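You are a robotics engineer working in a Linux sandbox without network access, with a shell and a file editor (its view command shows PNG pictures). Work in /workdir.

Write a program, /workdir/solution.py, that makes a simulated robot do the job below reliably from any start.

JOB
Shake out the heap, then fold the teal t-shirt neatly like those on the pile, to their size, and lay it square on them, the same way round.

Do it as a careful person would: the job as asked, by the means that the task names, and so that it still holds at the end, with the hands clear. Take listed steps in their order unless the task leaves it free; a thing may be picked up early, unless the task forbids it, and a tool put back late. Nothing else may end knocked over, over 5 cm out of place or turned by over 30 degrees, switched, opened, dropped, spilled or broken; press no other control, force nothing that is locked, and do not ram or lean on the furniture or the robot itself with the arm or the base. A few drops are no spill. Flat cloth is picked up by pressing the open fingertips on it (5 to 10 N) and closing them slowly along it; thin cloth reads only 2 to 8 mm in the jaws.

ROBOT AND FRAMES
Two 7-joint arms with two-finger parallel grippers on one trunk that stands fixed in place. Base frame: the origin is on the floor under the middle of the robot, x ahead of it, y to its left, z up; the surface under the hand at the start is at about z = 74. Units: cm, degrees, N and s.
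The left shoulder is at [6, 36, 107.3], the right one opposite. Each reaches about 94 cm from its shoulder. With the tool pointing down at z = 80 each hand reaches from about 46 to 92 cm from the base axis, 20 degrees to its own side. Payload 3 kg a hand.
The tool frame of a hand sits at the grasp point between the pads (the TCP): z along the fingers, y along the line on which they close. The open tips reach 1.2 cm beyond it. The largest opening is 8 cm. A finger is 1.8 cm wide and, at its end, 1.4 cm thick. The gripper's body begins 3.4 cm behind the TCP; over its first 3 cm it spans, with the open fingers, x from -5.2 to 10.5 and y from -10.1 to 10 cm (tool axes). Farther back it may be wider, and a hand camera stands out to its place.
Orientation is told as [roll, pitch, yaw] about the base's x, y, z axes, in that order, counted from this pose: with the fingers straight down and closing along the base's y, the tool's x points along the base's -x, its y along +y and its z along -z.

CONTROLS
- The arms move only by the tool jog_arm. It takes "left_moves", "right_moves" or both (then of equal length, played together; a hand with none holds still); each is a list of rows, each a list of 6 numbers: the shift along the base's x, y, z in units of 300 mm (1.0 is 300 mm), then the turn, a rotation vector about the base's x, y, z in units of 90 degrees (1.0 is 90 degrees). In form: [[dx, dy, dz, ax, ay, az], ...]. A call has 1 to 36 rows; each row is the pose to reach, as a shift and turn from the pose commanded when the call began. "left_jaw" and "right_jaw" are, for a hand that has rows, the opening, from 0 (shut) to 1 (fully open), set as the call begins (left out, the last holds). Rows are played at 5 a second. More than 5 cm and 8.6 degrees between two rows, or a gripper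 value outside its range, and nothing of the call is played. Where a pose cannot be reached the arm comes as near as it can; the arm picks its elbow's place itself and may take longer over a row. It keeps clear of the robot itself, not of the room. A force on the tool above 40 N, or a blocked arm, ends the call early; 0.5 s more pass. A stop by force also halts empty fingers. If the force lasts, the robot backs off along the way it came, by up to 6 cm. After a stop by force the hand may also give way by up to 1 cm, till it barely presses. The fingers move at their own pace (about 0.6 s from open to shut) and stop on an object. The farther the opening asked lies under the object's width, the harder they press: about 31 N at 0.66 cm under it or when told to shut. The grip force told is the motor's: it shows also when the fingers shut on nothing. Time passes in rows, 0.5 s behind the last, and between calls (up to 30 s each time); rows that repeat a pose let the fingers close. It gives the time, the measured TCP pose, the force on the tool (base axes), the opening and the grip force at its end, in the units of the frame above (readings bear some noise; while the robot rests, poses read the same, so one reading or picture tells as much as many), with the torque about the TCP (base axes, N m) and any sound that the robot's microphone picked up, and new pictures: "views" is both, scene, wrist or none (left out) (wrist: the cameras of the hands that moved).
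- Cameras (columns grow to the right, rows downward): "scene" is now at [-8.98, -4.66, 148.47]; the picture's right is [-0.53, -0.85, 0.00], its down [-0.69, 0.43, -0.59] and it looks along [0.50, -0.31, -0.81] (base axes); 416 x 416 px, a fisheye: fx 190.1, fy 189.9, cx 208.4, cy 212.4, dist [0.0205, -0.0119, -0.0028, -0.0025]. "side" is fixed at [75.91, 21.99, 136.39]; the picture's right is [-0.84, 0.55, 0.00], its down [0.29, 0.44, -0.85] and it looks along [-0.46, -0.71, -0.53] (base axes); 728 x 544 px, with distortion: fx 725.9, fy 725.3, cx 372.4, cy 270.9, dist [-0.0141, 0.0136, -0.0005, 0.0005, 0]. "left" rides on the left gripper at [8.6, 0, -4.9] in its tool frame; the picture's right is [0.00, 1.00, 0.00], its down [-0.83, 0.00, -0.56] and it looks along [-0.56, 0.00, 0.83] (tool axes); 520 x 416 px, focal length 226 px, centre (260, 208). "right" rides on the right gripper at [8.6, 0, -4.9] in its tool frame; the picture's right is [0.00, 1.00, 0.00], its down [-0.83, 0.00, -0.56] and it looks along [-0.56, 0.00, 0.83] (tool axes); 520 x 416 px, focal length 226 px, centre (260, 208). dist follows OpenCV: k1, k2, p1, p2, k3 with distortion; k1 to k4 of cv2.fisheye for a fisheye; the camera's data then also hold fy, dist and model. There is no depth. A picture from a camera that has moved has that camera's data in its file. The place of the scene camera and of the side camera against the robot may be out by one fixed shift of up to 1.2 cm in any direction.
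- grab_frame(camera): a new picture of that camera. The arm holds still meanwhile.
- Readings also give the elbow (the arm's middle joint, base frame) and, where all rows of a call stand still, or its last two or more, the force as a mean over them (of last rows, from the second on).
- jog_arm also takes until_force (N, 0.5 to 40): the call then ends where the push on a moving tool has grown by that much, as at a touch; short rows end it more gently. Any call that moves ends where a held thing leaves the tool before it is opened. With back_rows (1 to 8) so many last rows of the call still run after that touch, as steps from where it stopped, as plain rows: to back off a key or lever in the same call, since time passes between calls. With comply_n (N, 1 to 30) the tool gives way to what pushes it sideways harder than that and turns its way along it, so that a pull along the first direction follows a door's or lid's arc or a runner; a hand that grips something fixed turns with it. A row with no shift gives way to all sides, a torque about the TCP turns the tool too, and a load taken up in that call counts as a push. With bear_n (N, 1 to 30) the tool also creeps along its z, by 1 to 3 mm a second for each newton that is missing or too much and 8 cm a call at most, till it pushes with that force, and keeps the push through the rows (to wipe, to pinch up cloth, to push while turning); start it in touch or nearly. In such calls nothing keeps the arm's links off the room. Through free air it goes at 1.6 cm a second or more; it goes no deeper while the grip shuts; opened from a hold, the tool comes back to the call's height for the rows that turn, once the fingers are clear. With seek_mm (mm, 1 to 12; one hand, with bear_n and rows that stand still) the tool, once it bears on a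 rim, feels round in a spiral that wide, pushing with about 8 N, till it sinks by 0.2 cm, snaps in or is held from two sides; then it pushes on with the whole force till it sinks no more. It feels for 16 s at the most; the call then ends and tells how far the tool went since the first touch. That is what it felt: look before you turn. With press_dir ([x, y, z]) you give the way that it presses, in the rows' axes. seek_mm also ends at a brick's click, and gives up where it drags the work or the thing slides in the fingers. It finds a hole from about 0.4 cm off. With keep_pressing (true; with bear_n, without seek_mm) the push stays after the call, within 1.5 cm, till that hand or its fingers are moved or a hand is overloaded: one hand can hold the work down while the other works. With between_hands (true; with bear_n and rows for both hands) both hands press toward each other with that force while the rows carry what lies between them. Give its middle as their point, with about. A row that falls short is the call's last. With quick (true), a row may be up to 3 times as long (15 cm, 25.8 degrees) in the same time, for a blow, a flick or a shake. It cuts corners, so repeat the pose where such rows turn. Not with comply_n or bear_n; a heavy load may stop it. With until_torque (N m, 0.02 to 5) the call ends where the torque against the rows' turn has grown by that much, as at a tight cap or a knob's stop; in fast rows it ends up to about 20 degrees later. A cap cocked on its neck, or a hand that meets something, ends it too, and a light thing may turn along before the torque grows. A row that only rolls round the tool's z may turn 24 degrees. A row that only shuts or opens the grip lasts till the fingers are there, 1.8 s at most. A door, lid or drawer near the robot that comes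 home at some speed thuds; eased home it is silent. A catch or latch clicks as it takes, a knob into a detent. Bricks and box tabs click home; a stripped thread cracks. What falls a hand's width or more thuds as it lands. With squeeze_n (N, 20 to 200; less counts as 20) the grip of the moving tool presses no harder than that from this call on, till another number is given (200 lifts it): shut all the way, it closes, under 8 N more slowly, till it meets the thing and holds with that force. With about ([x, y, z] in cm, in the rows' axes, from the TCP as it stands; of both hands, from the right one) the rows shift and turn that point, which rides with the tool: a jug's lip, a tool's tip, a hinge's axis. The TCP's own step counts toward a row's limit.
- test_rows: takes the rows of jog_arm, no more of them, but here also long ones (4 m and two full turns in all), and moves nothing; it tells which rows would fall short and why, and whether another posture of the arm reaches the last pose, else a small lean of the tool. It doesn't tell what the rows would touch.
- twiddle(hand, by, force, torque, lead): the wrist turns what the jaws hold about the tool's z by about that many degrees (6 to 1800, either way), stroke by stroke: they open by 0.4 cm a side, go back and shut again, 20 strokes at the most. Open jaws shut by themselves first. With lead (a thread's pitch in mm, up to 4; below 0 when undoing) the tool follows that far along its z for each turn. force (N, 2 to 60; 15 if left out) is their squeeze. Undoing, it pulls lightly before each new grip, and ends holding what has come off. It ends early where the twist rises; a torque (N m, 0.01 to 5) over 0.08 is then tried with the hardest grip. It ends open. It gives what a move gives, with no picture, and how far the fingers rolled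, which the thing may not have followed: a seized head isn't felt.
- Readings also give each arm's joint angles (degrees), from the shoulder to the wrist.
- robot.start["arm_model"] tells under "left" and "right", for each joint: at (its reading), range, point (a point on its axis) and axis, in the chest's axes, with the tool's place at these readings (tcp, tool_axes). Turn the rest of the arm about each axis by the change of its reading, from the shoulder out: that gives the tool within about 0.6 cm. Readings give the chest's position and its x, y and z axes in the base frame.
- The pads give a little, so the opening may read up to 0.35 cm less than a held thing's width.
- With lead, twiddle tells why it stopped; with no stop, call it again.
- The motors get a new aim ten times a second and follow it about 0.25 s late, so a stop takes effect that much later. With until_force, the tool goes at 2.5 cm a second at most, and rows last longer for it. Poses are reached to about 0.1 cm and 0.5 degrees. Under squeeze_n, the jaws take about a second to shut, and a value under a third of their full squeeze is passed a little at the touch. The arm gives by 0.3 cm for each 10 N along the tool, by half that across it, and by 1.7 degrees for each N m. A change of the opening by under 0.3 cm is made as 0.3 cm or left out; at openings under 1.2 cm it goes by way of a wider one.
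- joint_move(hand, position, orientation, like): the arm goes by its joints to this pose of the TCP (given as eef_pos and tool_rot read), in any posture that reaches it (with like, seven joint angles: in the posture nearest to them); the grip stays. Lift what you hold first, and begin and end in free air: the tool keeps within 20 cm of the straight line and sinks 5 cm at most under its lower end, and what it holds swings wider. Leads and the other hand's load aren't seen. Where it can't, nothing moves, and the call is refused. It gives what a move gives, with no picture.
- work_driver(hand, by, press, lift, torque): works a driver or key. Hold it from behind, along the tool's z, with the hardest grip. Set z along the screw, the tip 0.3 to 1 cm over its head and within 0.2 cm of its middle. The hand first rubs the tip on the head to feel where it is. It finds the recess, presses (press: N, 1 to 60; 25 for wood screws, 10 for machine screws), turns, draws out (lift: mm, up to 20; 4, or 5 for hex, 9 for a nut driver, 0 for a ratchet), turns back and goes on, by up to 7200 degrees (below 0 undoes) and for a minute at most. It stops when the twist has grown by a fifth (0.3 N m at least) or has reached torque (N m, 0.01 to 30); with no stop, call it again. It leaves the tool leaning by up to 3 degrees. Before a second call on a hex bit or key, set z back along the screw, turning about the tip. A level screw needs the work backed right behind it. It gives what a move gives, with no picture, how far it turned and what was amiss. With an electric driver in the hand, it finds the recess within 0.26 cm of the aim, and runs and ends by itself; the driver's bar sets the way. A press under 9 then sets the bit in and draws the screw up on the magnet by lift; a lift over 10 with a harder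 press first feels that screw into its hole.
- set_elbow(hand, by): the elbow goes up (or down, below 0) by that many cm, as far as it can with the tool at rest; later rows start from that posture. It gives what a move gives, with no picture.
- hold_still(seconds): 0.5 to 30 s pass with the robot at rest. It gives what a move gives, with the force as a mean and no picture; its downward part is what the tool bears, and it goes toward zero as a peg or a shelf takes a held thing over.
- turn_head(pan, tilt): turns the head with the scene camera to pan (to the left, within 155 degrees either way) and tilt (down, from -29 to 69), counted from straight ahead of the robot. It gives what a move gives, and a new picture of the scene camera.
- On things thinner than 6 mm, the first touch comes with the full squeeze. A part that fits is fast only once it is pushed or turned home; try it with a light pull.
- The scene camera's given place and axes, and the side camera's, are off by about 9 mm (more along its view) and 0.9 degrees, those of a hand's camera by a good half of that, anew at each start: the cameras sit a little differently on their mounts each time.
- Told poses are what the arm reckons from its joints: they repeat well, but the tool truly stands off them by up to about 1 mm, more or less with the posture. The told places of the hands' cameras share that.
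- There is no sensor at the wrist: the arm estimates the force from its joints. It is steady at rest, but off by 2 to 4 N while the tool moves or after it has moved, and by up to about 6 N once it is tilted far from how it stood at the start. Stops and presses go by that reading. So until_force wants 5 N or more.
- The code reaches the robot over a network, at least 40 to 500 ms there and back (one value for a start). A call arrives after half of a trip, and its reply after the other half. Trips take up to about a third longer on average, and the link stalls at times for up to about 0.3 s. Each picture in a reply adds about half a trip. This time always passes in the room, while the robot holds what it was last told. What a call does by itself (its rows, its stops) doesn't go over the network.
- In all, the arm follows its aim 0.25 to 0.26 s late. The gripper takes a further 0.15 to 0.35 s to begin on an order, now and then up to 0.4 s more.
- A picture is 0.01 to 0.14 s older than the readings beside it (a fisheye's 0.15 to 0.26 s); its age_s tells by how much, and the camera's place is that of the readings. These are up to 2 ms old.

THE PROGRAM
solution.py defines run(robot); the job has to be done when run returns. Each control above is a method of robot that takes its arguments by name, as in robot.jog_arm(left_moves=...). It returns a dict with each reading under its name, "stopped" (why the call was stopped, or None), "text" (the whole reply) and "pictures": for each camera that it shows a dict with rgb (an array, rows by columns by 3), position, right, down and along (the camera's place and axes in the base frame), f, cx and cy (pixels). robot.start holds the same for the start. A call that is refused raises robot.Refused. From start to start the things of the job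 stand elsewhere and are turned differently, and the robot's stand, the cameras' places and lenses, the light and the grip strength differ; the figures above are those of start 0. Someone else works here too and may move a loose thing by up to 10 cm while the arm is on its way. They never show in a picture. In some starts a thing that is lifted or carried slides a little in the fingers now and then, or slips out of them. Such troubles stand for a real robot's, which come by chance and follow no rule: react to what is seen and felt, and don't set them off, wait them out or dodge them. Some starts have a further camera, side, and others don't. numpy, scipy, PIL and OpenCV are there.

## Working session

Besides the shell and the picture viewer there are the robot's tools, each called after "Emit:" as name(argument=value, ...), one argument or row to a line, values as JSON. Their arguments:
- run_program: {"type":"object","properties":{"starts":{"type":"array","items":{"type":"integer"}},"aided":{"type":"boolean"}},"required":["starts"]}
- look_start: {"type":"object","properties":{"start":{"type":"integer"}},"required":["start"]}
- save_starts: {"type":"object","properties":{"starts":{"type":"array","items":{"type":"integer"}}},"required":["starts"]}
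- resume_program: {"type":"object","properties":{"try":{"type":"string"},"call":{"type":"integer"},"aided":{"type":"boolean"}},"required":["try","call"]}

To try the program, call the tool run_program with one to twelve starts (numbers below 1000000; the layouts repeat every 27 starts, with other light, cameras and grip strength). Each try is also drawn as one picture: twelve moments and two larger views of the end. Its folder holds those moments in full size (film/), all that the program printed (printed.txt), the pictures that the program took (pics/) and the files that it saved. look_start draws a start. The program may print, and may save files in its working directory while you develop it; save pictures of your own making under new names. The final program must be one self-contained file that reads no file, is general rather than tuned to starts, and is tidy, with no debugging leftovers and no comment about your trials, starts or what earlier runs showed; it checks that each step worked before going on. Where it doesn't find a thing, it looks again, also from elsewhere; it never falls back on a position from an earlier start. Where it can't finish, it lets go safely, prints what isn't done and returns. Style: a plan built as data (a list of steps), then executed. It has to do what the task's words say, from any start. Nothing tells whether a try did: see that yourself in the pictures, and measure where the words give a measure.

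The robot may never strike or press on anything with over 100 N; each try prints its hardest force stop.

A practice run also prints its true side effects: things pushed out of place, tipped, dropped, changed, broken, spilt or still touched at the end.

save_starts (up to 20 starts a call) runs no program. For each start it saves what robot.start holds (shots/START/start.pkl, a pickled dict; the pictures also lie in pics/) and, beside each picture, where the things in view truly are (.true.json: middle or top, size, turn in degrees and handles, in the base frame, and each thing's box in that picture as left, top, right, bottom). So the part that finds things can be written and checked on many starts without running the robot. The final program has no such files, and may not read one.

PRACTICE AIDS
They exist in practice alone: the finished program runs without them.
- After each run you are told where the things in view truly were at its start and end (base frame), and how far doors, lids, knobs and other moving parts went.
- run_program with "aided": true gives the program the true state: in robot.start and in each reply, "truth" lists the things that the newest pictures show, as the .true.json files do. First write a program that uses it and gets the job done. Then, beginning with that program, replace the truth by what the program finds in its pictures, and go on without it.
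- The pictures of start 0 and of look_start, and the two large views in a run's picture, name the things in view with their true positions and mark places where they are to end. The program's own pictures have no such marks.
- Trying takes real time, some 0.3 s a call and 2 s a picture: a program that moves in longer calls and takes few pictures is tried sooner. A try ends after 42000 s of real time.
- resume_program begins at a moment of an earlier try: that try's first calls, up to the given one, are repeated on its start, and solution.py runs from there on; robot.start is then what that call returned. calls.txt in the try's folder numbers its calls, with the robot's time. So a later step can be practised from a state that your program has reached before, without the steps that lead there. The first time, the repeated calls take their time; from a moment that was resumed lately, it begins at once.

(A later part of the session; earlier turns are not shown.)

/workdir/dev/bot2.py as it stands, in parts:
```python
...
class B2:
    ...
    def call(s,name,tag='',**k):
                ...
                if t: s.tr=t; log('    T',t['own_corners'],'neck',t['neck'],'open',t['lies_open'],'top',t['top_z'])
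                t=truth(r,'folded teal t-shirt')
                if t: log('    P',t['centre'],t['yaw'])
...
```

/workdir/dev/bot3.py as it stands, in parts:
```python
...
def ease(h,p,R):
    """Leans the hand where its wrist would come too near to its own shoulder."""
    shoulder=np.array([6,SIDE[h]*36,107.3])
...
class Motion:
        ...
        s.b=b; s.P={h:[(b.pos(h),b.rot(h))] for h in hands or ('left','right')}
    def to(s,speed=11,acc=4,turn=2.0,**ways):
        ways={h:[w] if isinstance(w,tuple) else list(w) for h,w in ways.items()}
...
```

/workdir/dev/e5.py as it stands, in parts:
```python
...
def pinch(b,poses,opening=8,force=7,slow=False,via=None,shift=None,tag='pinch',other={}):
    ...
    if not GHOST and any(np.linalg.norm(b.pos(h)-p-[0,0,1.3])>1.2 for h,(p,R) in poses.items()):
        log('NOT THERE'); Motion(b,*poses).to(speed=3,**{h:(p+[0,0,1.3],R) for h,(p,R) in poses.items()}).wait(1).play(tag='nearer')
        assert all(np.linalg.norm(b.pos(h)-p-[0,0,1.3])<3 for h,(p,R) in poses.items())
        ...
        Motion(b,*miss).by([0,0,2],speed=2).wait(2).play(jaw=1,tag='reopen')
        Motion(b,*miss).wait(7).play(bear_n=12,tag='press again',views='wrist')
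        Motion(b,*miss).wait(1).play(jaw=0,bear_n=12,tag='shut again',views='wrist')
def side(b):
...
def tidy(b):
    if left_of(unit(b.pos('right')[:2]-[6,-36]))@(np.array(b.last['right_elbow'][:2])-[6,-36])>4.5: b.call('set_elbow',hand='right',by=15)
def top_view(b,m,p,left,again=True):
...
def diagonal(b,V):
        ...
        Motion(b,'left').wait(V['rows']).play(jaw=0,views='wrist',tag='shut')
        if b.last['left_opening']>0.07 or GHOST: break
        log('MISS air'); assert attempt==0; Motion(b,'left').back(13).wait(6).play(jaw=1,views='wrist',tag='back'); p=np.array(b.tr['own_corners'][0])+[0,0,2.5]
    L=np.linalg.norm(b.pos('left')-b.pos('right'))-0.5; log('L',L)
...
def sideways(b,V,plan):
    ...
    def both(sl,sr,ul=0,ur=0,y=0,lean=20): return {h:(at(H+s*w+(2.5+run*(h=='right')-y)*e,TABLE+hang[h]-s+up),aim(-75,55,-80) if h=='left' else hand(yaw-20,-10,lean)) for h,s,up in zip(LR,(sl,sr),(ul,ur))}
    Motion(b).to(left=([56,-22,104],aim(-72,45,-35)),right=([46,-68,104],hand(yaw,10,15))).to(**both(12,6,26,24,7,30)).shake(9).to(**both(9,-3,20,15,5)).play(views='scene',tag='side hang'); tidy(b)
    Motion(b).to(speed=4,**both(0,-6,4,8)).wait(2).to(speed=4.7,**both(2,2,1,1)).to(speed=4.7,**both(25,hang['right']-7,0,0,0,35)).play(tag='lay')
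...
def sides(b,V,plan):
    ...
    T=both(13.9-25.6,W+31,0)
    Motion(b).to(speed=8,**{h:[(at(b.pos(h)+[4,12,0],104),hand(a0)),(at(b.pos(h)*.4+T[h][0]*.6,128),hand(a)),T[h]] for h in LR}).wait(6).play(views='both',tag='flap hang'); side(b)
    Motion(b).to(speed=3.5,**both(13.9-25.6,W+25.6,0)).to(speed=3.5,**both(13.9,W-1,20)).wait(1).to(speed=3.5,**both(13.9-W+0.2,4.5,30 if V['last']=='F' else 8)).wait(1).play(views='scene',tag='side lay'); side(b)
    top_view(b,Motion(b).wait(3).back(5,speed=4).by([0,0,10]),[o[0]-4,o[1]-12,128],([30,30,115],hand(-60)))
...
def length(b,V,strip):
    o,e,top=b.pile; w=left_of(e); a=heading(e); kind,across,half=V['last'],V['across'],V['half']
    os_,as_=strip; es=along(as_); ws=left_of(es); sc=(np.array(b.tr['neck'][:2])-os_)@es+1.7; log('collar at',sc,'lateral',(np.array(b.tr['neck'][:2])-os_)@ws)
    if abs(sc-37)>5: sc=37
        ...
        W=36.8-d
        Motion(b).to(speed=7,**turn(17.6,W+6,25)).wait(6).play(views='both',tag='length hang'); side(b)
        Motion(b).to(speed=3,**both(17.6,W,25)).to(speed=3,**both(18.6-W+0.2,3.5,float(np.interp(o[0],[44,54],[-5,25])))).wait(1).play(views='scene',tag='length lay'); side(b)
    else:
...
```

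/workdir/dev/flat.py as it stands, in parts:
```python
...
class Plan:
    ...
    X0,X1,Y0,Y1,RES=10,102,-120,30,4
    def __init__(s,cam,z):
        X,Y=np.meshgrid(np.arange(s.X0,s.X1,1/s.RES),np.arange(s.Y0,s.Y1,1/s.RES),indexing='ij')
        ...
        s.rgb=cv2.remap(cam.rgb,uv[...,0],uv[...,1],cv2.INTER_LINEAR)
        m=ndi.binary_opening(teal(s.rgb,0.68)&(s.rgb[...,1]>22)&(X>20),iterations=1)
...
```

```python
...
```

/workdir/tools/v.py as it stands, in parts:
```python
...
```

View /tmp/m29.png

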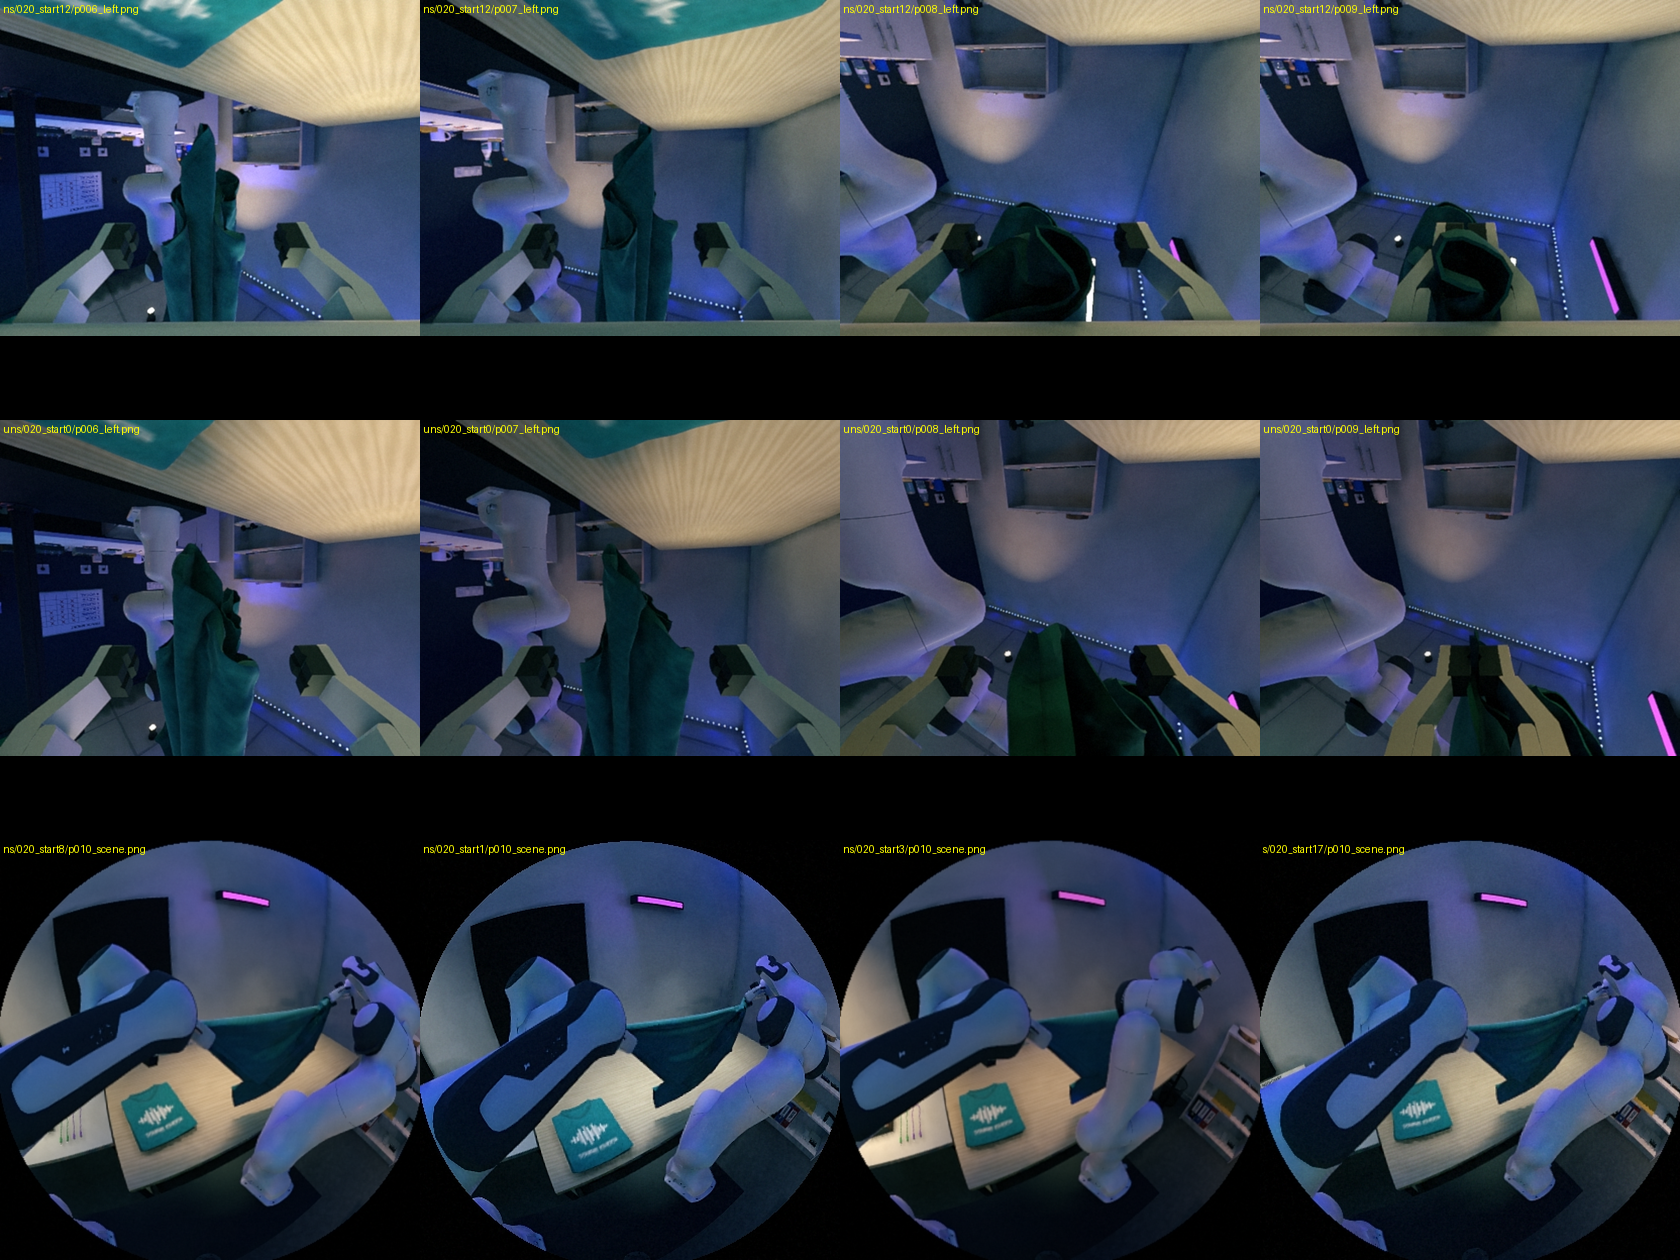

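```bash
cd /workdir; python - <<'E'
s=open('dev/bot3.py').read()
a=s.index("    def to(s,"); b=s.index("    def by(")
new='''    def to(s,speed=11,ramp=2.5,turn=2.0,**ways):
        ways={h:[w] if isinstance(w,tuple) else list(w) for h,w in ways.items()}
        n=max(len(w) for w in ways.values()); K={}
        for h in s.P:
            K[h]=[s.P[h][-1]]; w=ways.get(h,[])
            for p,R in w+[(None,None)]*(n-len(w)):
                K[h].append((K[h][-1][0] if p is None else np.array(p,float),K[h][-1][1] if R is None else R))
        seg=[max(1e-3,*(max(np.linalg.norm(k[i+1][0]-k[i][0]),np.degrees(Rot.from_matrix(k[i+1][1]@k[i][1].T).magnitude())/(turn if speed>4.8 else 1.7)) for k in K.values())) for i in range(n)]
        S=np.r_[0,np.cumsum(seg)]; m=math.ceil(S[-1]/speed)
        box=np.clip(ramp-np.arange(math.ceil(ramp)),0,1)/ramp
        t=np.clip(np.arange(1,m+len(box))[:,None]-np.arange(len(box)),0,m)/m*S[-1]
        for h,k in K.items():
            P=np.array([q[0] for q in k]); R=Slerp(S,Rot.from_matrix([q[1] for q in k]))(np.minimum(t@box,S[-1])).as_matrix()
            s.P[h]+=zip(np.array([np.interp(t,S,P[:,j])@box for j in range(3)]).T,R)
        return s
'''
open('dev/bot4.py','w').write(s[:a]+new+s[b:])
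E
cat > dev/e6.py <<'E'
AX=np.array([42.,-28]); TABLE=74.05; TIP=1.2; LR=('left','right'); CALM=5.5
def look_pose(az,z=100,d=27): return (at(AX-d*along(az),z),aim(az,60))
def pinch(b,poses,opening=8,force=7,via=None,shift=None,tag='pinch'):
    m=Motion(b,*poses)
    m.to(**{h:(via[h] if via else [])+[(p+[0,0,9],R)] for h,(p,R) in poses.items()}).to(speed=4,ramp=2,**{h:(p+[0,0,1.3],R) for h,(p,R) in poses.items()}).wait(1).play(jaw={h:opening/8 for h in poses},tag=tag+' near')
    if not GHOST and any(np.linalg.norm(b.pos(h)-p-[0,0,1.3])>1.2 for h,(p,R) in poses.items()):
        log('NOT THERE'); Motion(b,*poses).to(speed=3,**{h:(p+[0,0,1.3],R) for h,(p,R) in poses.items()}).wait(1).play(tag='nearer')
        assert all(np.linalg.norm(b.pos(h)-p-[0,0,1.3])<3 for h,(p,R) in poses.items())
    Motion(b,*poses).wait(5).play(bear_n=force,tag=tag+' press',views='wrist')
    m=Motion(b,*poses)
    if shift: m.wait(1).to(speed=1,ramp=1,**{h:(b.pos(h)+shift[h],None) for h in poses})
    else: m.wait(1)
    m.play(jaw=0,bear_n=force,tag=tag+' shut',views='wrist')
    miss=[h for h in poses if b.last[h+'_opening']<0.07]
    if miss and not GHOST:
        log('MISS',miss); inward=0*b.pos('left') if len(poses)<2 else 2.5*unit(at(b.pos('left')-b.pos('right'),0))
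        Motion(b,*miss).by([0,0,2],speed=2,ramp=1).wait(2).to(speed=3,ramp=1,**{h:(b.pos(h)+[0,0,1.3]-SIDE[h]*inward*(1 if tag!='length' else .4),None) for h in miss}).play(jaw=1,tag='reopen')
        Motion(b,*miss).wait(7).play(bear_n=12,tag='press again',views='wrist')
        Motion(b,*miss).wait(1).play(jaw=0,bear_n=12,tag='shut again',views='wrist')
        assert all(b.last[h+'_opening']>0.07 for h in miss)
def side(b):
    try: b.snap('side')
    except Exception: pass
def tidy(b):
    if left_of(unit(b.pos('right')[:2]-[6,-36]))@(np.array(b.last['right_elbow'][:2])-[6,-36])>4.5: b.call('set_elbow',hand='right',by=15)
def span(b): return np.linalg.norm(b.pos('left')-b.pos('right'))
def tauten(b,force,most=5):
    D=span(b); d=unit(b.pos('right')-b.pos('left'))
    Motion(b,'right').to(speed=0.5,ramp=1,right=(b.pos('right')+(most if not GHOST else 2)*d,None)).play(until_force=force,tag='tauten',views='both')
    log('span',D,span(b),'pull',b.last['left_wrist_force']@d,b.last['right_wrist_force']@d); return span(b)
def top_view(b,m,p,left,again=True):
    m.to(left=left,right=(p,rpy(0,24,0))).wait(1).play(jaw=0.45,views='both',tag='release+look')
    plan=Plan(b.cams['right'],TABLE+0.4,b.pile) if again else None
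    if again: tidy(b)
    return plan
def diagonal(b,V):
    b.call('turn_head',pan=-30,tilt=36)
    Motion(b).to(left=[([50,0,110],rpy(0,0,-50)),look_pose(-138)],right=([50.5,-51.5,90],rpy(0,0,90))).play(views='both')
    pinch(b,{'right':(at([50.5,-51.5],TABLE+TIP),rpy(0,0,90))},tag='tip')
    Motion(b).to(right=[(b.pos('right')+[0,0,12],None),([*AX,112],None),([*AX,145],aim(70,55)),([*AX,166],aim(80,80))]).wait(8).play(views='both',tag='hang'); c1=b.cams['left']
    Motion(b,'left').to(left=look_pose(-110)).wait(1).play(views='both',tag='look')
    T=tips([c1,b.cams['left']],AX); t=np.array(b.tr['own_corners']); log('tips',[p.round(1) for p in T])
    c=b.cams['left']; rays=tip_rays(c,AX)[0]; p=t[0]
    if rays:
        u=min(rays,key=lambda u:u[2]); far=np.linalg.norm((AX-c.pos[:2])); r=np.linalg.norm((T[0]-c.pos)[:2]) if T else far-6
        q=c.pos+u*np.clip(r,far-12,far+8)/np.linalg.norm(u[:2]); log('aim',q.round(1))
        if np.linalg.norm(q-p)<7: p=q
    az=float(np.clip(heading(p-c.pos),-130,-105)); R=aim(az,85); d=at(along(az),0); p=p+[0,0,V['up']]
    for attempt in range(2):
        Motion(b,'left').to(left=(p-12*d,R),ramp=2).to(left=(p+V['deep']*d,R),speed=4.5,ramp=2).play(views='wrist',tag='reach')
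        Motion(b,'left').wait(1).play(jaw=0,views='wrist',tag='shut')
        if b.last['left_opening']>0.07 or GHOST: break
        log('MISS air'); assert attempt==0; Motion(b,'left').back(13).wait(6).play(jaw=1,views='wrist',tag='back'); p=np.array(b.tr['own_corners'][0])+[0,0,2.5]
    L=span(b)-0.5; log('L',L)
    c0=(b.pos('left')+b.pos('right'))/2; W={h:[] for h in LR}; yc=-18-L/2; azs={"left":-65,"right":-20}
    for u in np.linspace(0,1,6)[1:]:
        a=np.radians(90*(1-u)); c=c0+(np.array([50,yc+4,130])-c0)*u; d=(L-2*math.sin(math.pi*u))/2*np.array([0,-np.cos(a),np.sin(a)])
        W['right'].append((c+d,aim(80-80*u,80-35*u))); W['left'].append((c-d,aim(az+(-80-az)*u*u,85-40*u)))
    def both(x,z): return {h:([x,yc+SIDE[h]*L/2,z],aim(azs[h],40)) for h in LR}
    Motion(b).to(**W).shake().to(ramp=CALM,**both(66,126)).play(views='both',tag='stretch')
    Motion(b).to(speed=4.7,ramp=4,**both(36,92)).play(tag='lay')
    Motion(b,'right').wait(3).back(8).to(right=([48,-68,122],rpy(0,24,0))).wait(1).play(jaw=0.45,views='both',tag='release+look')
    return Plan(b.cams['right'],TABLE+0.4,b.pile)
def sideways(b,V,plan):
    n=np.array(b.tr['neck'][:2]); S=np.array(b.tr['own_corners'][3][:2]); e=along(heading(S-n)-110); c=n+1.7*e
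    try:
        c2,e2,f=collar(plan,[52,-74],-46,20,32,(-9,19)); log('collar',c2,heading(e2),f,'truth',c,heading(e))
        if np.linalg.norm(c2-c)<3: c,e=c2,e2
    except Exception as x: log('collar',x)
    u=V['u']; w=left_of(e); v=float(np.interp(u,*NECKLINE)); A=c+u*w-v*e
    r=plan.edge(A-5*e,e); log('edge',r); A=A+((r if r and 2<r<8 else 5)-5-2.8)*e
    pinch(b,{'right':(at(A,TABLE+TIP),hand(heading(e)+12))},tag='shoulder')
    o,ep,top=b.pile; a=-78; e=along(a); w=left_of(e); H=np.array([34,o[1]+(46-o[0])*ep[1]/ep[0]-14.3-7.5]); hang={'left':45,'right':23.7+u-2.4}
    D=math.hypot(60-v-2.8,21.5-u)
    def both(sl,sr,ul=0,ur=0,y=0,lean=10):
        zl,zr=hang['left']-sl+ul,hang['right']-sr+ur; run=math.sqrt(D**2-(zl-zr)**2-(sl-sr)**2)
        return {'left':(at(H+sl*w+(2.5-y)*e,TABLE+zl),aim(-75,55,V['spin'])),'right':(at(H+sr*w+(2.5+run-y)*e,TABLE+zr),hand(a+10,a+90,lean))}
    def ways(*q): return {h:[k[h] for k in q] for h in LR}
    Motion(b).to(**ways({'left':([40,-24,106],aim(-70,48,V['spin']/2)),'right':([56,-68,102],hand(-55))},both(10,4,24,21,4))).shake(9).to(ramp=CALM,**both(0,-16,17,1)).play(views='both',tag='side hang'); tidy(b)
    D=tauten(b,V['pull'])-0.3; side(b)
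    hem=b.pos('left')[2]-b.tr['own_corners'][1][2]+0.5; log('hem hangs',hem,'sleeve',b.pos('right')[2]-b.tr['own_corners'][2][2])
    if not GHOST: hang['left']=float(np.clip(hem,36,48))
    Motion(b).to(speed=4,ramp=3,**ways(both(-3,-3),both(26,26,0,0,0,20),both(28,min(32,hang['right']-6),0,0,0,25))).play(tag='lay',views='scene')
    return top_view(b,Motion(b).wait(3).back(7),[54,-62,130],([40,-10,100],hand(-70)))
def hem_corner(plan,c,e):
    w=left_of(e); p=plan.outline; q=p[(abs((p-c)@e+58)<14)&(abs((p-c)@w+22)<16)]
    k=q[np.argmax(q@(-e-w))]; d=np.linalg.norm(p-k,axis=1)
    def reach(r,t): q=p[abs(d-r)<0.3]; return q[np.argmax(q@t)]
    return k,unit(reach(9.7,w-e)-k),unit(reach(12,e-w)-k)
def sides(b,V,plan):
    n=np.array(b.tr['neck'][:2]); Hr=np.array(b.tr['own_corners'][1][:2]); log('diag',np.linalg.norm(n-Hr))
    e=along(heading(n-Hr)-math.degrees(math.atan2(23.7,60.3))); c=n+1.7*e; w=left_of(e); k,hem,seam=Hr,w,e
    try:
        c2,e2,f=collar(plan,c,-78,span=(-18,6)); log('collar',c2,heading(e2),f,'truth',c,heading(e))
        if np.linalg.norm(c2-c)<2.5: c,e=c2,e2
        k,hem,seam=hem_corner(plan,c,e); log('corner',k,heading(hem),heading(seam),'truth',Hr)
    except Exception as x: log('collar',x)
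    assert np.linalg.norm(k-Hr)<7
    w=left_of(e); A=c-V['ua']*w-6.3*e; C=k+(23.7-V['uc'])*hem-2.3*left_of(hem)
    r=plan.edge(A-5*e,e); log('shoulder',r,'A',A,'C',C)
    if r is not None and 5<r<10: A=A+(r-7.7)*e
    assert 44<np.linalg.norm(A-C)<60
    lean=float(np.interp(np.linalg.norm(C-[6,36]),[77,85],[0,20])); a0=heading(e); a1=heading(hem)-90; D=np.linalg.norm(A-C)
    pinch(b,{'left':(at(C,TABLE+TIP+0.9*math.sin(math.radians(lean))),hand(a1,a1,lean)),'right':(at(A,TABLE+TIP),hand(a0))},tag='AC',opening=V['po'])
    o,ep,top=b.pile; a=-68; e=along(a); w=left_of(e); d=V['po']/2-1.6; W=2*V['ua']-d
    o=np.array([min(o[0]+2,55.5),o[1]])+3*e
    def both(y,z,lean,slack=0): return {k:(at(o+(30.8-slack/2-(D-slack)*(k=='left'))*e+y*w,z),Rot.from_rotvec(at(e,0)*math.radians(lean)).as_matrix()@hand(a)) for k in LR}
    def ways(*q): return {h:[k[h] for k in q] for h in LR}
    F=V['ua']; Z=TABLE+1.8; T=both(F-27+V['delta'],Z+W+27+2,0)
    Motion(b).to(speed=9,**{h:[(at(b.pos(h)+[6,8,0],104),hand(a0)),(at(b.pos(h)*.5+T[h][0]*.5,126),hand(a))] for h in LR}).shake(8).to(speed=8,ramp=CALM,**T).play(views='both',tag='flap hang')
    D=tauten(b,V['pull'])-V['relax']; side(b)
    Motion(b).to(speed=3.5,ramp=CALM,**both(F+V['delta']/2,Z+W-V['delta']/2,20)).play(views='scene',tag='flap lay'); side(b)
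    Motion(b).to(speed=3.5,ramp=3,**ways(both(F-W*0.5,Z+W*0.72,25),both(F-W+0.8,top+3.5,30),both(F-W,77.6,30,1.0))).wait(1).play(views='both',tag='side lay'); side(b)
    top_view(b,Motion(b).wait(3).back(5,speed=4).by([0,0,10]),[o[0]-4,o[1]-12,128],([30,30,115],hand(-60)))
    return o,a
def length(b,V,strip):
    o,e,top=b.pile; w=left_of(e); a=heading(e); across,half=V['across'],V['half']
    os_,as_=strip; es=along(as_); ws=left_of(es); sc=(np.array(b.tr['neck'][:2])-os_)@es+1.7; lat=(np.array(b.tr['neck'][:2])-os_)@ws; log('collar at',sc,'lateral',lat)
    if abs(sc-37)>5: sc=37; lat=0
    os_=os_+np.clip(lat,-1.5,1.5)*0.6*ws
    def R(h,a,lean): return Rot.from_rotvec(at(along(a+90),0)*math.radians(-lean)).as_matrix()@hand(a if across else a-SIDE[h]*90,a-SIDE[h]*90,0 if across else 7)
    s=sc-36.3
    pinch(b,{h:(at(os_+s*es+SIDE[h]*half*ws,top+TIP+0.7),R(h,as_,0)) for h in LR},opening=V['lo'],force=V['lf'],tag='length',
          via={'left':[(at(os_+s*es+(half+4)*ws+[0,8],104),R('left',as_,0))],'right':[(at(os_+s*es-half*ws+[0,-12],104),R('right',as_,0))]},
          shift={h:at(-SIDE[h]*1.5*ws,0) for h in LR} if across else None)
    half=span(b)/2+V['wide']; d=0.5 if across else V['lo']/2-1.6
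    def both(s,h,lean,a1=a): return {k:(at(o+s*e+SIDE[k]*half*along(a1+90),top+h),R(k,a1,lean)) for k in LR}
    def turn(s,h,lean):
        W=[both(s*u,h*(0.7+0.3*u),lean*u,as_+(a-as_)*u) for u in (0,.33,.67,1)]; return {k:[q[k] for q in W] for k in LR}
    W=36.8-d
    Motion(b).to(speed=7,ramp=5,**turn(18.6+V['over'],W+4,25)).wait(2).play(views='both',tag='length hang'); side(b)
    end=float(np.interp(o[0],[44,54],[-5,25]))
    Motion(b).to(speed=3,ramp=5,**{k:[both(18.6+V['over']-2,W-1,25)[k],both(18.6-W+0.2,3.5,end)[k]] for k in LR}).wait(1).play(views='both',tag='length lay'); side(b)
    top_view(b,Motion(b).wait(3).back(3,speed=3).to(**{h:(b.pos(h)+[3,SIDE[h]*5,15],R(h,a,0)) for h in LR}),[o[0]-4,o[1]-2,116],([36,30,115],hand(-60)),False); side(b)
    Motion(b,'right').to(right=([o[0],o[1]-32,98],aim(90,10))).wait(1).play(views='wrist')
def var(**k): return {**dict(u=18,spin=45,up=3,deep=3,pull=5,relax=0,ua=14.2,uc=13.5,po=8,delta=5,across=False,half=10.5,lo=8,lf=7,wide=0.3,over=2),**k}
VARS={0:var(),2:var(spin=90,delta=3),3:var(spin=0,pull=7,delta=7),5:var(spin=90,u=21,relax=0.5,up=2),6:var(spin=45,po=6.5,lo=6.5,deep=1.5),
      8:var(spin=0,across=True,half=12.5,up=2),1:var(spin=90,pull=7,wide=0.6),11:var(spin=130,delta=3,lf=10),12:var(spin=-40,delta=7,over=0,deep=1.5,up=2),
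      17:var(spin=45,u=21,wide=0,over=4),15:var(spin=90,po=6.5,lo=5,relax=0.5),9:var(spin=0,u=15,across=True,half=12.5)}
def run(robot):
    try:
        b=B2(robot); k=which(robot); V=b.V=VARS[k]; log('start',k,V)
        t=truth(robot.start,'folded teal t-shirt'); b.pile=(np.array(t['centre'][:2]),along(t['yaw']+90),77.8)
        plan=diagonal(b,V); plan=sideways(b,V,plan); strip=sides(b,V,plan); length(b,V,strip)
    except Exception:
        import traceback; log(traceback.format_exc()); print('EXC')
E
python - <<'E'
s=open('/workdir/dev/flat.py').read()
s=s.replace("def __init__(s,cam,z):","def __init__(s,cam,z,pile=None):")
s=s.replace("        lab,n=ndi.label(ndi.binary_fill_holes(m))","        if pile is not None:\n            d=np.stack([X,Y],-1)-pile[0]; m&=~((abs(d@pile[1])<24)&(d@left_of(pile[1])>-16))\n        lab,n=ndi.label(ndi.binary_fill_holes(m))")
open('/workdir/dev/flat.py','w').write(s)
g=open('/workdir/dev/ghost.py').read()
g=g.replace("([[0,0,74],[0,0,74],[0,0,0],[28,-38,0]],[40,-73,0]),([[0,0,74],[29,-35,74],[0,0,0],[0,0,0]],[60.8,-91.4,74])","([[0,0,74],[0,0,74],[0,0,0],[67,-42,0]],[51,-74,0]),([[0,0,74],[34,-34,74],[0,0,0],[0,0,0]],[69.7,-88,74])")
open('/workdir/dev/ghost.py','w').write(g)
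E
sed -i 's/bot2 bot3 tips/bot2 bot4 tips/' tools/v.py
./mk.sh dev/base.py dev/kin.py dev/keys.py dev/bot2.py dev/bot4.py dev/tips.py dev/flat.py dev/e6.py dev/ghost.py; python tools/fake.py 17 1 11 ; grep -v "  J\|  T \|  P " /tmp/dry/log.txt | cut -c1-170 | head -150
```

```text
start 17 {'u': 21, 'spin': 45, 'up': 3, 'deep': 3, 'pull': 5, 'relax': 0, 'ua': 14.2, 'uc': 13.5, 'po': 8, 'delta': 5, 'across': False, 'half': 10.5, 'lo': 8, 'lf': 7, 'w
#1 turn_head t=0.0 w=0  | l [58.78, -0.42, 109.02] F[0.0, 0.0, 0.0] o7.99 | r [34.17, -39.93, 108.82] F[0.0, 0.0, 0.0] o7.99
#2 jog_arm t=3.0 w=0  | l [62.06, -9.93, 100.0] F[0.0, 0.0, 0.0] o7.99 | r [50.5, -51.5, 92.0] F[0.0, 0.0, 0.0] o7.99
#3 tip near t=5.2 w=0  | l [62.06, -9.93, 100.0] F[0.0, 0.0, 0.0] o7.99 | r [50.5, -51.5, 92.0] F[0.0, 0.0, 0.0] o7.99
#4 tip press t=7.0 w=0  | l [62.06, -9.93, 100.0] F[0.0, 0.0, 0.0] o7.99 | r [50.5, -51.5, 92.0] F[0.0, 0.0, 0.0] o7.99
#5 tip shut t=8.0 w=0  | l [62.06, -9.93, 100.0] F[0.0, 0.0, 0.0] o7.99 | r [50.5, -51.5, 92.0] F[0.0, 0.0, 0.0] o7.99
#6 hang t=12.6 w=0  | l [62.06, -9.93, 100.0] F[0.0, 0.0, 0.0] o7.99 | r [42.0, -28.0, 166.0] F[0.0, 0.0, 0.0] o7.99
#7 look t=14.4 w=0  | l [51.23, -2.63, 100.0] F[0.0, 0.0, 0.0] o7.99 | r [42.0, -28.0, 166.0] F[0.0, 0.0, 0.0] o7.99
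tips []
#8 reach t=16.8 w=0  | l [36.35, -21.51, 95.0] F[0.0, 0.0, 0.0] o7.99 | r [42.0, -28.0, 166.0] F[0.0, 0.0, 0.0] o7.99
#9 shut t=17.8 w=0  | l [36.35, -21.51, 95.0] F[0.0, 0.0, 0.0] o7.99 | r [42.0, -28.0, 166.0] F[0.0, 0.0, 0.0] o7.99
L 71.01952600514072
#10 stretch t=22.6 w=0  | l [66.0, -18.0, 126.0] F[0.0, 0.0, 0.0] o7.99 | r [66.0, -89.02, 126.0] F[0.0, 0.0, 0.0] o7.99
#11 lay t=26.0 w=0  | l [36.0, -18.0, 92.0] F[0.0, 0.0, 0.0] o7.99 | r [36.0, -89.02, 92.0] F[0.0, 0.0, 0.0] o7.99
#12 release+look t=29.4 w=0  | l [36.0, -18.0, 92.0] F[0.0, 0.0, 0.0] o7.99 | r [48.0, -68.0, 122.0] F[0.0, 0.0, 0.0] o7.99
collar ghost
edge None
#13 shoulder near t=32.2 w=0  | l [36.0, -18.0, 92.0] F[0.0, 0.0, 0.0] o7.99 | r [61.23, -54.26, 92.0] F[0.0, 0.0, 0.0] o7.99
#14 shoulder press t=34.0 w=0  | l [36.0, -18.0, 92.0] F[0.0, 0.0, 0.0] o7.99 | r [61.23, -54.26, 92.0] F[0.0, 0.0, 0.0] o7.99
#15 shoulder shut t=35.0 w=0  | l [36.0, -18.0, 92.0] F[0.0, 0.0, 0.0] o7.99 | r [61.23, -54.26, 92.0] F[0.0, 0.0, 0.0] o7.99
   SHORT right [ 48. -77. 142.] 0.5 1 [-48.  26.  -0.  27.  10. 120.  26.]
   SHORT right [ 48. -77. 142.] 0.5 1 [-49.  26.   2.  27.   9. 120.  26.]
#16 side hang t=39.4 w=0  | l [34.52, -32.16, 136.05] F[0.0, 0.0, 0.0] o7.99 | r [28.92, -82.78, 133.35] F[0.0, 0.0, 0.0] o7.99
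#17 tauten t=41.2 w=0  | l [34.52, -32.16, 136.05] F[0.0, 0.0, 0.0] o7.99 | r [28.7, -84.77, 133.24] F[0.0, 0.0, 0.0] o7.99
span 51.00033725378687 53.00547707548721 pull 0.0 0.0
hem hangs 62.55000000000001 sleeve 133.24
#18 lay t=46.0 w=0  | l [61.91, -26.34, 92.0] F[0.0, 0.0, 0.0] o7.99 | r [76.66, -76.49, 84.35] F[0.0, 0.0, 0.0] o7.99
#19 release+look t=49.6 w=0  | l [40.0, -10.0, 100.0] F[0.0, 0.0, 0.0] o7.99 | r [54.0, -62.0, 130.0] F[0.0, 0.0, 0.0] o7.99
diag 64.73399416071899
collar ghost
shoulder None A [ 54.85357099 -86.45612637] C [ 44.45533049 -34.1267449 ]
#20 AC near t=52.6 w=0  | l [44.46, -34.13, 92.0] F[0.0, 0.0, 0.0] o7.99 | r [54.85, -86.46, 81.5] F[0.0, 0.0, 0.0] o7.99
#21 AC press t=54.4 w=0  | l [44.46, -34.13, 92.0] F[0.0, 0.0, 0.0] o7.99 | r [54.85, -86.46, 81.5] F[0.0, 0.0, 0.0] o7.99
#22 AC shut t=55.4 w=0  | l [44.46, -34.13, 92.0] F[0.0, 0.0, 0.0] o7.99 | r [54.85, -86.46, 81.5] F[0.0, 0.0, 0.0] o7.99
#23 flap hang t=60.2 w=0  | l [40.94, 5.41, 130.85] F[0.0, 0.0, 0.0] o7.99 | r [60.93, -44.06, 130.85] F[0.0, 0.0, 0.0] o7.99
#24 tauten t=62.0 w=0  | l [40.94, 5.41, 130.85] F[0.0, 0.0, 0.0] o7.99 | r [61.68, -45.91, 130.85] F[0.0, 0.0, 0.0] o7.99
span 53.356171151985784 55.35241638808553 pull 0.0 0.0
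#25 flap lay t=66.2 w=0  | l [62.91, 16.44, 99.35] F[0.0, 0.0, 0.0] o7.99 | r [83.65, -34.88, 99.35] F[0.0, 0.0, 0.0] o7.99
#26 side lay t=69.8 w=0  | l [36.67, 5.3, 81.5] F[0.0, 0.0, 0.0] o7.99 | r [57.03, -45.1, 92.0] F[0.0, 0.0, 0.0] o7.99
#27 release+look t=74.0 w=0  | l [30.0, 30.0, 115.0] F[0.0, 0.0, 0.0] o7.99 | r [52.62, -24.58, 128.0] F[0.0, 0.0, 0.0] o7.99
#28 set_elbow t=74.0 w=0  | l [30.0, 30.0, 115.0] F[0.0, 0.0, 0.0] o7.99 | r [52.62, -24.58, 128.0] F[0.0, 0.0, 0.0] o7.99
collar at -31.17706770933763 lateral -47.78755931298077
#29 length near t=77.4 w=0  | l [66.62, -9.3, 81.5] F[0.0, 0.0, 0.0] o7.99 | r [47.15, -17.16, 81.5] F[0.0, 0.0, 0.0] o7.99
#30 length press t=79.2 w=0  | l [66.62, -9.3, 81.5] F[0.0, 0.0, 0.0] o7.99 | r [47.15, -17.16, 81.5] F[0.0, 0.0, 0.0] o7.99
#31 length shut t=80.2 w=0  | l [66.62, -9.3, 81.5] F[0.0, 0.0, 0.0] o7.99 | r [47.15, -17.16, 81.5] F[0.0, 0.0, 0.0] o7.99
#32 length hang t=84.0 w=0  | l [81.86, -2.97, 116.2] F[0.0, 0.0, 0.0] o7.99 | r [78.58, -23.7, 116.2] F[0.0, 0.0, 0.0] o7.99
#33 length lay t=89.4 w=0  | l [44.13, 3.01, 81.5] F[0.0, 0.0, 0.0] o7.99 | r [40.85, -17.73, 81.5] F[0.0, 0.0, 0.0] o7.99
#34 release+look t=93.8 w=0  | l [36.0, 30.0, 115.0] F[0.0, 0.0, 0.0] o7.99 | r [53.9, -11.8, 116.0] F[0.0, 0.0, 0.0] o7.99
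#35 jog_arm t=96.2 w=0  | l [36.0, 30.0, 115.0] F[0.0, 0.0, 0.0] o7.99 | r [57.9, -41.8, 98.0] F[0.0, 0.0, 0.0] o7.99
start 1 {'u': 18, 'spin': 90, 'up': 3, 'deep': 3, 'pull': 7, 'relax': 0, 'ua': 14.2, 'uc': 13.5, 'po': 8, 'delta': 5, 'across': False, 'half': 10.5, 'lo': 8, 'lf': 7, 'wi
#1 turn_head t=0.0 w=0  | l [53.09, -10.24, 102.18] F[0.0, 0.0, 0.0] o8.0 | r [32.78, -40.37, 111.13] F[0.0, 0.0, 0.0] o8.0
#2 jog_arm t=3.0 w=0  | l [62.06, -9.93, 100.0] F[0.0, 0.0, 0.0] o8.0 | r [50.5, -51.5, 92.0] F[0.0, 0.0, 0.0] o8.0
#3 tip near t=5.2 w=0  | l [62.06, -9.93, 100.0] F[0.0, 0.0, 0.0] o8.0 | r [50.5, -51.5, 92.0] F[0.0, 0.0, 0.0] o8.0
#4 tip press t=7.0 w=0  | l [62.06, -9.93, 100.0] F[0.0, 0.0, 0.0] o8.0 | r [50.5, -51.5, 92.0] F[0.0, 0.0, 0.0] o8.0
#5 tip shut t=8.0 w=0  | l [62.06, -9.93, 100.0] F[0.0, 0.0, 0.0] o8.0 | r [50.5, -51.5, 92.0] F[0.0, 0.0, 0.0] o8.0
#6 hang t=12.6 w=0  | l [62.06, -9.93, 100.0] F[0.0, 0.0, 0.0] o8.0 | r [42.0, -28.0, 166.0] F[0.0, 0.0, 0.0] o8.0
#7 look t=14.4 w=0  | l [51.23, -2.63, 100.0] F[0.0, 0.0, 0.0] o8.0 | r [42.0, -28.0, 166.0] F[0.0, 0.0, 0.0] o8.0
tips []
#8 reach t=16.8 w=0  | l [36.2, -21.4, 95.0] F[0.0, 0.0, 0.0] o8.0 | r [42.0, -28.0, 166.0] F[0.0, 0.0, 0.0] o8.0
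#9 shut t=17.8 w=0  | l [36.2, -21.4, 95.0] F[0.0, 0.0, 0.0] o8.0 | r [42.0, -28.0, 166.0] F[0.0, 0.0, 0.0] o8.0
L 71.04159629194753
#10 stretch t=22.6 w=0  | l [66.0, -18.0, 126.0] F[0.0, 0.0, 0.0] o8.0 | r [66.0, -89.04, 126.0] F[0.0, 0.0, 0.0] o8.0
#11 lay t=26.0 w=0  | l [36.0, -18.0, 92.0] F[0.0, 0.0, 0.0] o8.0 | r [36.0, -89.04, 92.0] F[0.0, 0.0, 0.0] o8.0
#12 release+look t=29.4 w=0  | l [36.0, -18.0, 92.0] F[0.0, 0.0, 0.0] o8.0 | r [48.0, -68.0, 122.0] F[0.0, 0.0, 0.0] o8.0
collar ghost
edge None
#13 shoulder near t=32.2 w=0  | l [36.0, -18.0, 92.0] F[0.0, 0.0, 0.0] o8.0 | r [59.9, -57.22, 91.42] F[0.0, 0.0, 0.0] o8.0
#14 shoulder press t=34.0 w=0  | l [36.0, -18.0, 92.0] F[0.0, 0.0, 0.0] o8.0 | r [59.9, -57.22, 91.42] F[0.0, 0.0, 0.0] o8.0
#15 shoulder shut t=35.0 w=0  | l [36.0, -18.0, 92.0] F[0.0, 0.0, 0.0] o8.0 | r [59.9, -57.22, 91.42] F[0.0, 0.0, 0.0] o8.0
   SHORT right [ 48. -81. 139.] 0.5 1 [-50.  30.  -0.  27.  10. 117.  23.]
   SHORT right [ 48. -81. 139.] 0.5 1 [-51.  30.   2.  27.   9. 117.  23.]
#16 side hang t=39.4 w=0  | l [34.52, -34.8, 136.05] F[0.0, 0.0, 0.0] o8.0 | r [29.17, -86.56, 130.35] F[0.0, 0.0, 0.0] o8.0
#17 tauten t=41.0 w=0  | l [34.52, -34.8, 136.05] F[0.0, 0.0, 0.0] o8.0 | r [28.97, -88.54, 130.13] F[0.0, 0.0, 0.0] o8.0
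span 52.34701615183047 54.34920882588818 pull 0.0 0.0
hem hangs 62.55000000000001 sleeve 130.13
#18 lay t=45.8 w=0  | l [61.91, -28.97, 92.0] F[0.0, 0.0, 0.0] o8.0 | r [76.84, -80.01, 81.5] F[0.0, 0.0, 0.0] o8.0
#19 release+look t=49.4 w=0  | l [40.0, -10.0, 100.0] F[0.0, 0.0, 0.0] o8.0 | r [54.0, -62.0, 130.0] F[0.0, 0.0, 0.0] o8.0
diag 64.73399416071899
collar ghost
shoulder None A [ 54.85357099 -86.45612637] C [ 44.45533049 -34.1267449 ]
#20 AC near t=52.4 w=0  | l [44.46, -34.13, 92.0] F[0.0, 0.0, 0.0] o8.0 | r [54.85, -86.46, 81.5] F[0.0, 0.0, 0.0] o8.0
#21 AC press t=54.2 w=0  | l [44.46, -34.13, 92.0] F[0.0, 0.0, 0.0] o8.0 | r [54.85, -86.46, 81.5] F[0.0, 0.0, 0.0] o8.0
#22 AC shut t=55.2 w=0  | l [44.46, -34.13, 92.0] F[0.0, 0.0, 0.0] o8.0 | r [54.85, -86.46, 81.5] F[0.0, 0.0, 0.0] o8.0
#23 flap hang t=60.0 w=0  | l [30.64, 4.61, 130.85] F[0.0, 0.0, 0.0] o8.0 | r [50.63, -44.86, 130.85] F[0.0, 0.0, 0.0] o8.0
#24 tauten t=61.8 w=0  | l [30.64, 4.61, 130.85] F[0.0, 0.0, 0.0] o8.0 | r [51.38, -46.71, 130.85] F[0.0, 0.0, 0.0] o8.0
span 53.356171151985784 55.35241638808553 pull 0.0 0.0
#25 flap lay t=66.0 w=0  | l [52.61, 15.64, 99.35] F[0.0, 0.0, 0.0] o8.0 | r [73.35, -35.68, 99.35] F[0.0, 0.0, 0.0] o8.0
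#26 side lay t=69.6 w=0  | l [26.37, 4.5, 81.5] F[0.0, 0.0, 0.0] o8.0 | r [46.73, -45.9, 92.0] F[0.0, 0.0, 0.0] o8.0
#27 release+look t=73.8 w=0  | l [30.0, 30.0, 115.0] F[0.0, 0.0, 0.0] o8.0 | r [42.32, -25.38, 128.0] F[0.0, 0.0, 0.0] o8.0
#28 set_elbow t=73.8 w=0  | l [30.0, 30.0, 115.0] F[0.0, 0.0, 0.0] o8.0 | r [42.32, -25.38, 128.0] F[0.0, 0.0, 0.0] o8.0
collar at -28.06036688080717 lateral -37.93788033621013
#29 length near t=77.2 w=0  | l [56.32, -10.1, 81.5] F[0.0, 0.0, 0.0] o8.0 | r [36.85, -17.96, 81.5] F[0.0, 0.0, 0.0] o8.0
#30 length press t=79.0 w=0  | l [56.32, -10.1, 81.5] F[0.0, 0.0, 0.0] o8.0 | r [36.85, -17.96, 81.5] F[0.0, 0.0, 0.0] o8.0
#31 length shut t=80.0 w=0  | l [56.32, -10.1, 81.5] F[0.0, 0.0, 0.0] o8.0 | r [36.85, -17.96, 81.5] F[0.0, 0.0, 0.0] o8.0
#32 length hang t=83.8 w=0  | l [63.6, 0.86, 116.2] F[0.0, 0.0, 0.0] o8.0 | r [63.99, -21.34, 116.2] F[0.0, 0.0, 0.0] o8.0
#33 length lay t=89.0 w=0  | l [27.41, 0.22, 81.5] F[0.0, 0.0, 0.0] o8.0 | r [27.8, -21.97, 81.5] F[0.0, 0.0, 0.0] o8.0
#34 release+look t=93.6 w=0  | l [36.0, 30.0, 115.0] F[0.0, 0.0, 0.0] o8.0 | r [39.2, -12.6, 116.0] F[0.0, 0.0, 0.0] o8.0
#35 jog_arm t=96.0 w=0  | l [36.0, 30.0, 115.0] F[0.0, 0.0, 0.0] o8.0 | r [43.2, -42.6, 98.0] F[0.0, 0.0, 0.0] o8.0
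start 11 {'u': 18, 'spin': 130, 'up': 3, 'deep': 3, 'pull': 5, 'relax': 0, 'ua': 14.2, 'uc': 13.5, 'po': 8, 'delta': 3, 'across': False, 'half': 10.5, 'lo': 8, 'lf': 10, 
#1 turn_head t=0.0 w=0  | l [52.74, -10.66, 108.93] F[0.0, 0.0, 0.0] o8.01 | r [38.06, -39.36, 111.63] F[0.0, 0.0, 0.0] o8.01
#2 jog_arm t=3.0 w=0  | l [62.06, -9.93, 100.0] F[0.0, 0.0, 0.0] o8.01 | r [50.5, -51.5, 92.0] F[0.0, 0.0, 0.0] o8.01
#3 tip near t=5.2 w=0  | l [62.06, -9.93, 100.0] F[0.0, 0.0, 0.0] o8.01 | r [50.5, -51.5, 92.0] F[0.0, 0.0, 0.0] o8.01
#4 tip press t=7.0 w=0  | l [62.06, -9.93, 100.0] F[0.0, 0.0, 0.0] o8.01 | r [50.5, -51.5, 92.0] F[0.0, 0.0, 0.0] o8.01
#5 tip shut t=8.0 w=0  | l [62.06, -9.93, 100.0] F[0.0, 0.0, 0.0] o8.01 | r [50.5, -51.5, 92.0] F[0.0, 0.0, 0.0] o8.01
#6 hang t=12.6 w=0  | l [62.06, -9.93, 100.0] F[0.0, 0.0, 0.0] o8.01 | r [42.0, -28.0, 166.0] F[0.0, 0.0, 0.0] o8.01
#7 look t=14.4 w=0  | l [51.23, -2.63, 100.0] F[0.0, 0.0, 0.0] o8.01 | r [42.0, -28.0, 166.0] F[0.0, 0.0, 0.0] o8.01
tips []
#8 reach t=16.8 w=0  | l [36.22, -21.41, 95.0] F[0.0, 0.0, 0.0] o8.01 | r [42.0, -28.0, 166.0] F[0.0, 0.0, 0.0] o8.01
#9 shut t=17.8 w=0  | l [36.22, -21.41, 95.0] F[0.0, 0.0, 0.0] o8.01 | r [42.0, -28.0, 166.0] F[0.0, 0.0, 0.0] o8.01
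L 71.03905576676281
#10 stretch t=22.6 w=0  | l [66.0, -18.0, 126.0] F[0.0, 0.0, 0.0] o8.01 | r [66.0, -89.04, 126.0] F[0.0, 0.0, 0.0] o8.01
#11 lay t=26.0 w=0  | l [36.0, -18.0, 92.0] F[0.0, 0.0, 0.0] o8.01 | r [36.0, -89.04, 92.0] F[0.0, 0.0, 0.0] o8.01
#12 release+look t=29.4 w=0  | l [36.0, -18.0, 92.0] F[0.0, 0.0, 0.0] o8.01 | r [48.0, -68.0, 122.0] F[0.0, 0.0, 0.0] o8.01
collar ghost
edge None
#13 shoulder near t=32.2 w=0  | l [36.0, -18.0, 92.0] F[0.0, 0.0, 0.0] o8.01 | r [59.9, -57.22, 91.42] F[0.0, 0.0, 0.0] o8.01
#14 shoulder press t=34.0 w=0  | l [36.0, -18.0, 92.0] F[0.0, 0.0, 0.0] o8.01 | r [59.9, -57.22, 91.42] F[0.0, 0.0, 0.0] o8.01
#15 shoulder shut t=35.0 w=0  | l [36.0, -18.0, 92.0] F[0.0, 0.0, 0.0] o8.01 | r [59.9, -57.22, 91.42] F[0.0, 0.0, 0.0] o8.01
   SHORT right [ 48. -82. 139.] 1.1 1 [-51.  34.   1.  21.  10. 119.  23.]
   SHORT right [ 48. -82. 130.] 7.2 15 [-51.  54.  -2.   7.  13. 129.  24.]
   SHORT right [ 48. -82. 139.] 1.1 1 [-52.  34.   4.  21.   7. 119.  23.]
   SHORT right [ 48. -82. 130.] 7.2 15 [-51.  54.   1.   7.  10. 129.  24.]
   SHORT right [ 47. -82. 130.] 8.3 18 [-53.  55.  -1.   7.  12. 131.  23.]
   SHORT right [ 43. -84. 130.] 10.2 22 [-57.  56.  -3.   7.  16. 135.  21.]
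   SHORT right [ 40. -85. 130.] 11.5 26 [-61.  57.  -5.   7.  19. 138.  18.]
   SHORT right [ 36. -86. 130.] 12.5 29 [-65.  58.  -7.   7.  24. 140.  16.]
   SHORT right [ 33. -87. 130.] 13.1 31 [-70.  59. -10.   7.  28. 142.  14.]
   SHORT right [ 30. -87. 130.] 13.3 32 [-74.  59. -13.   7.  33. 142.  12.]
   SHORT right [ 29. -88. 130.] 13.4 32 [-76.  59. -16.   7.  37. 142.  12.]
#16 side hang t=39.6 w=0  | l [34.52, -35.91, 136.05] F[0.0, 0.0, 0.0] o8.01 | r [29.17, -87.68, 130.35] F[0.0, 0.0, 0.0] o8.01
   SHORT right [ 29. -88. 130.] 12.9 30 [-76.  59. -19.   7.  40. 141.  12.]
   SHORT right [ 29. -89. 130.] 12.4 29 [-77.  58. -22.   7.  43. 140.  11.]
   SHORT right [ 29. -89. 130.] 11.9 27 [-77.  57. -24.   7.  44. 139.  11.]
   SHORT right [ 29. -90. 130.] 11.3 25 [-77.  57. -25.   7.  45. 138.  10.]
#17 tauten t=41.2 w=0  | l [34.52, -35.91, 136.05] F[0.0, 0.0, 0.0] o8.01 | r [28.97, -89.66, 130.13] F[0.0, 0.0, 0.0] o8.01
span 52.35690403375663 54.35909675482109 pull 0.0 0.0
hem hangs 62.55000000000001 sleeve 130.13
   SHORT right [ 30. -90. 129.] 12.3 27 [-77.  59. -26.   7.  47. 138.  12.]
   SHORT right [ 32. -90. 127.] 14.3 31 [-77.  62. -27.   7.  49. 137.  14.]
   SHORT right [ 34. -89. 125.] 17.1 37 [-76.  67. -28.   7.  52. 137.  18.]
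   SHORT right [ 37. -89. 122.] 19.8 42 [-75.  72. -29.   7.  54. 136.  21.]
   SHORT right [ 40. -89. 119.] 22.4 47 [-74.  76. -31.   7.  56. 134.  25.]
   SHORT right [ 43. -89. 117.] 25.1 51 [-74.  80. -32.   7.  57. 133.  28.]
   SHORT right [ 45. -89. 114.] 28.7 57 [-74.  86. -33.   7.  59. 132.  32.]
   SHORT right [ 48. -88. 111.] 33.0 65 [-74.  91. -34.   7.  61. 131.  36.]
   SHORT right [ 50. -87. 108.] 37.1 72 [-74.  97. -34.   7.  62. 131.  40.]
   SHORT right [ 53. -87. 106.] 36.2 70 [-71.  98. -33.   7.  59. 128.  40.]
   SHORT right [ 56. -86. 103.] 34.3 65 [-66.  98. -31.   7.  55. 124.  39.]
   SHORT right [ 58. -86. 100.] 32.1 59 [-62.  98. -29.   7.  50. 119.  37.]
   SHORT right [ 61. -85.  98.] 29.6 53 [-57.  98. -26.   7.  45. 113.  35.]
```

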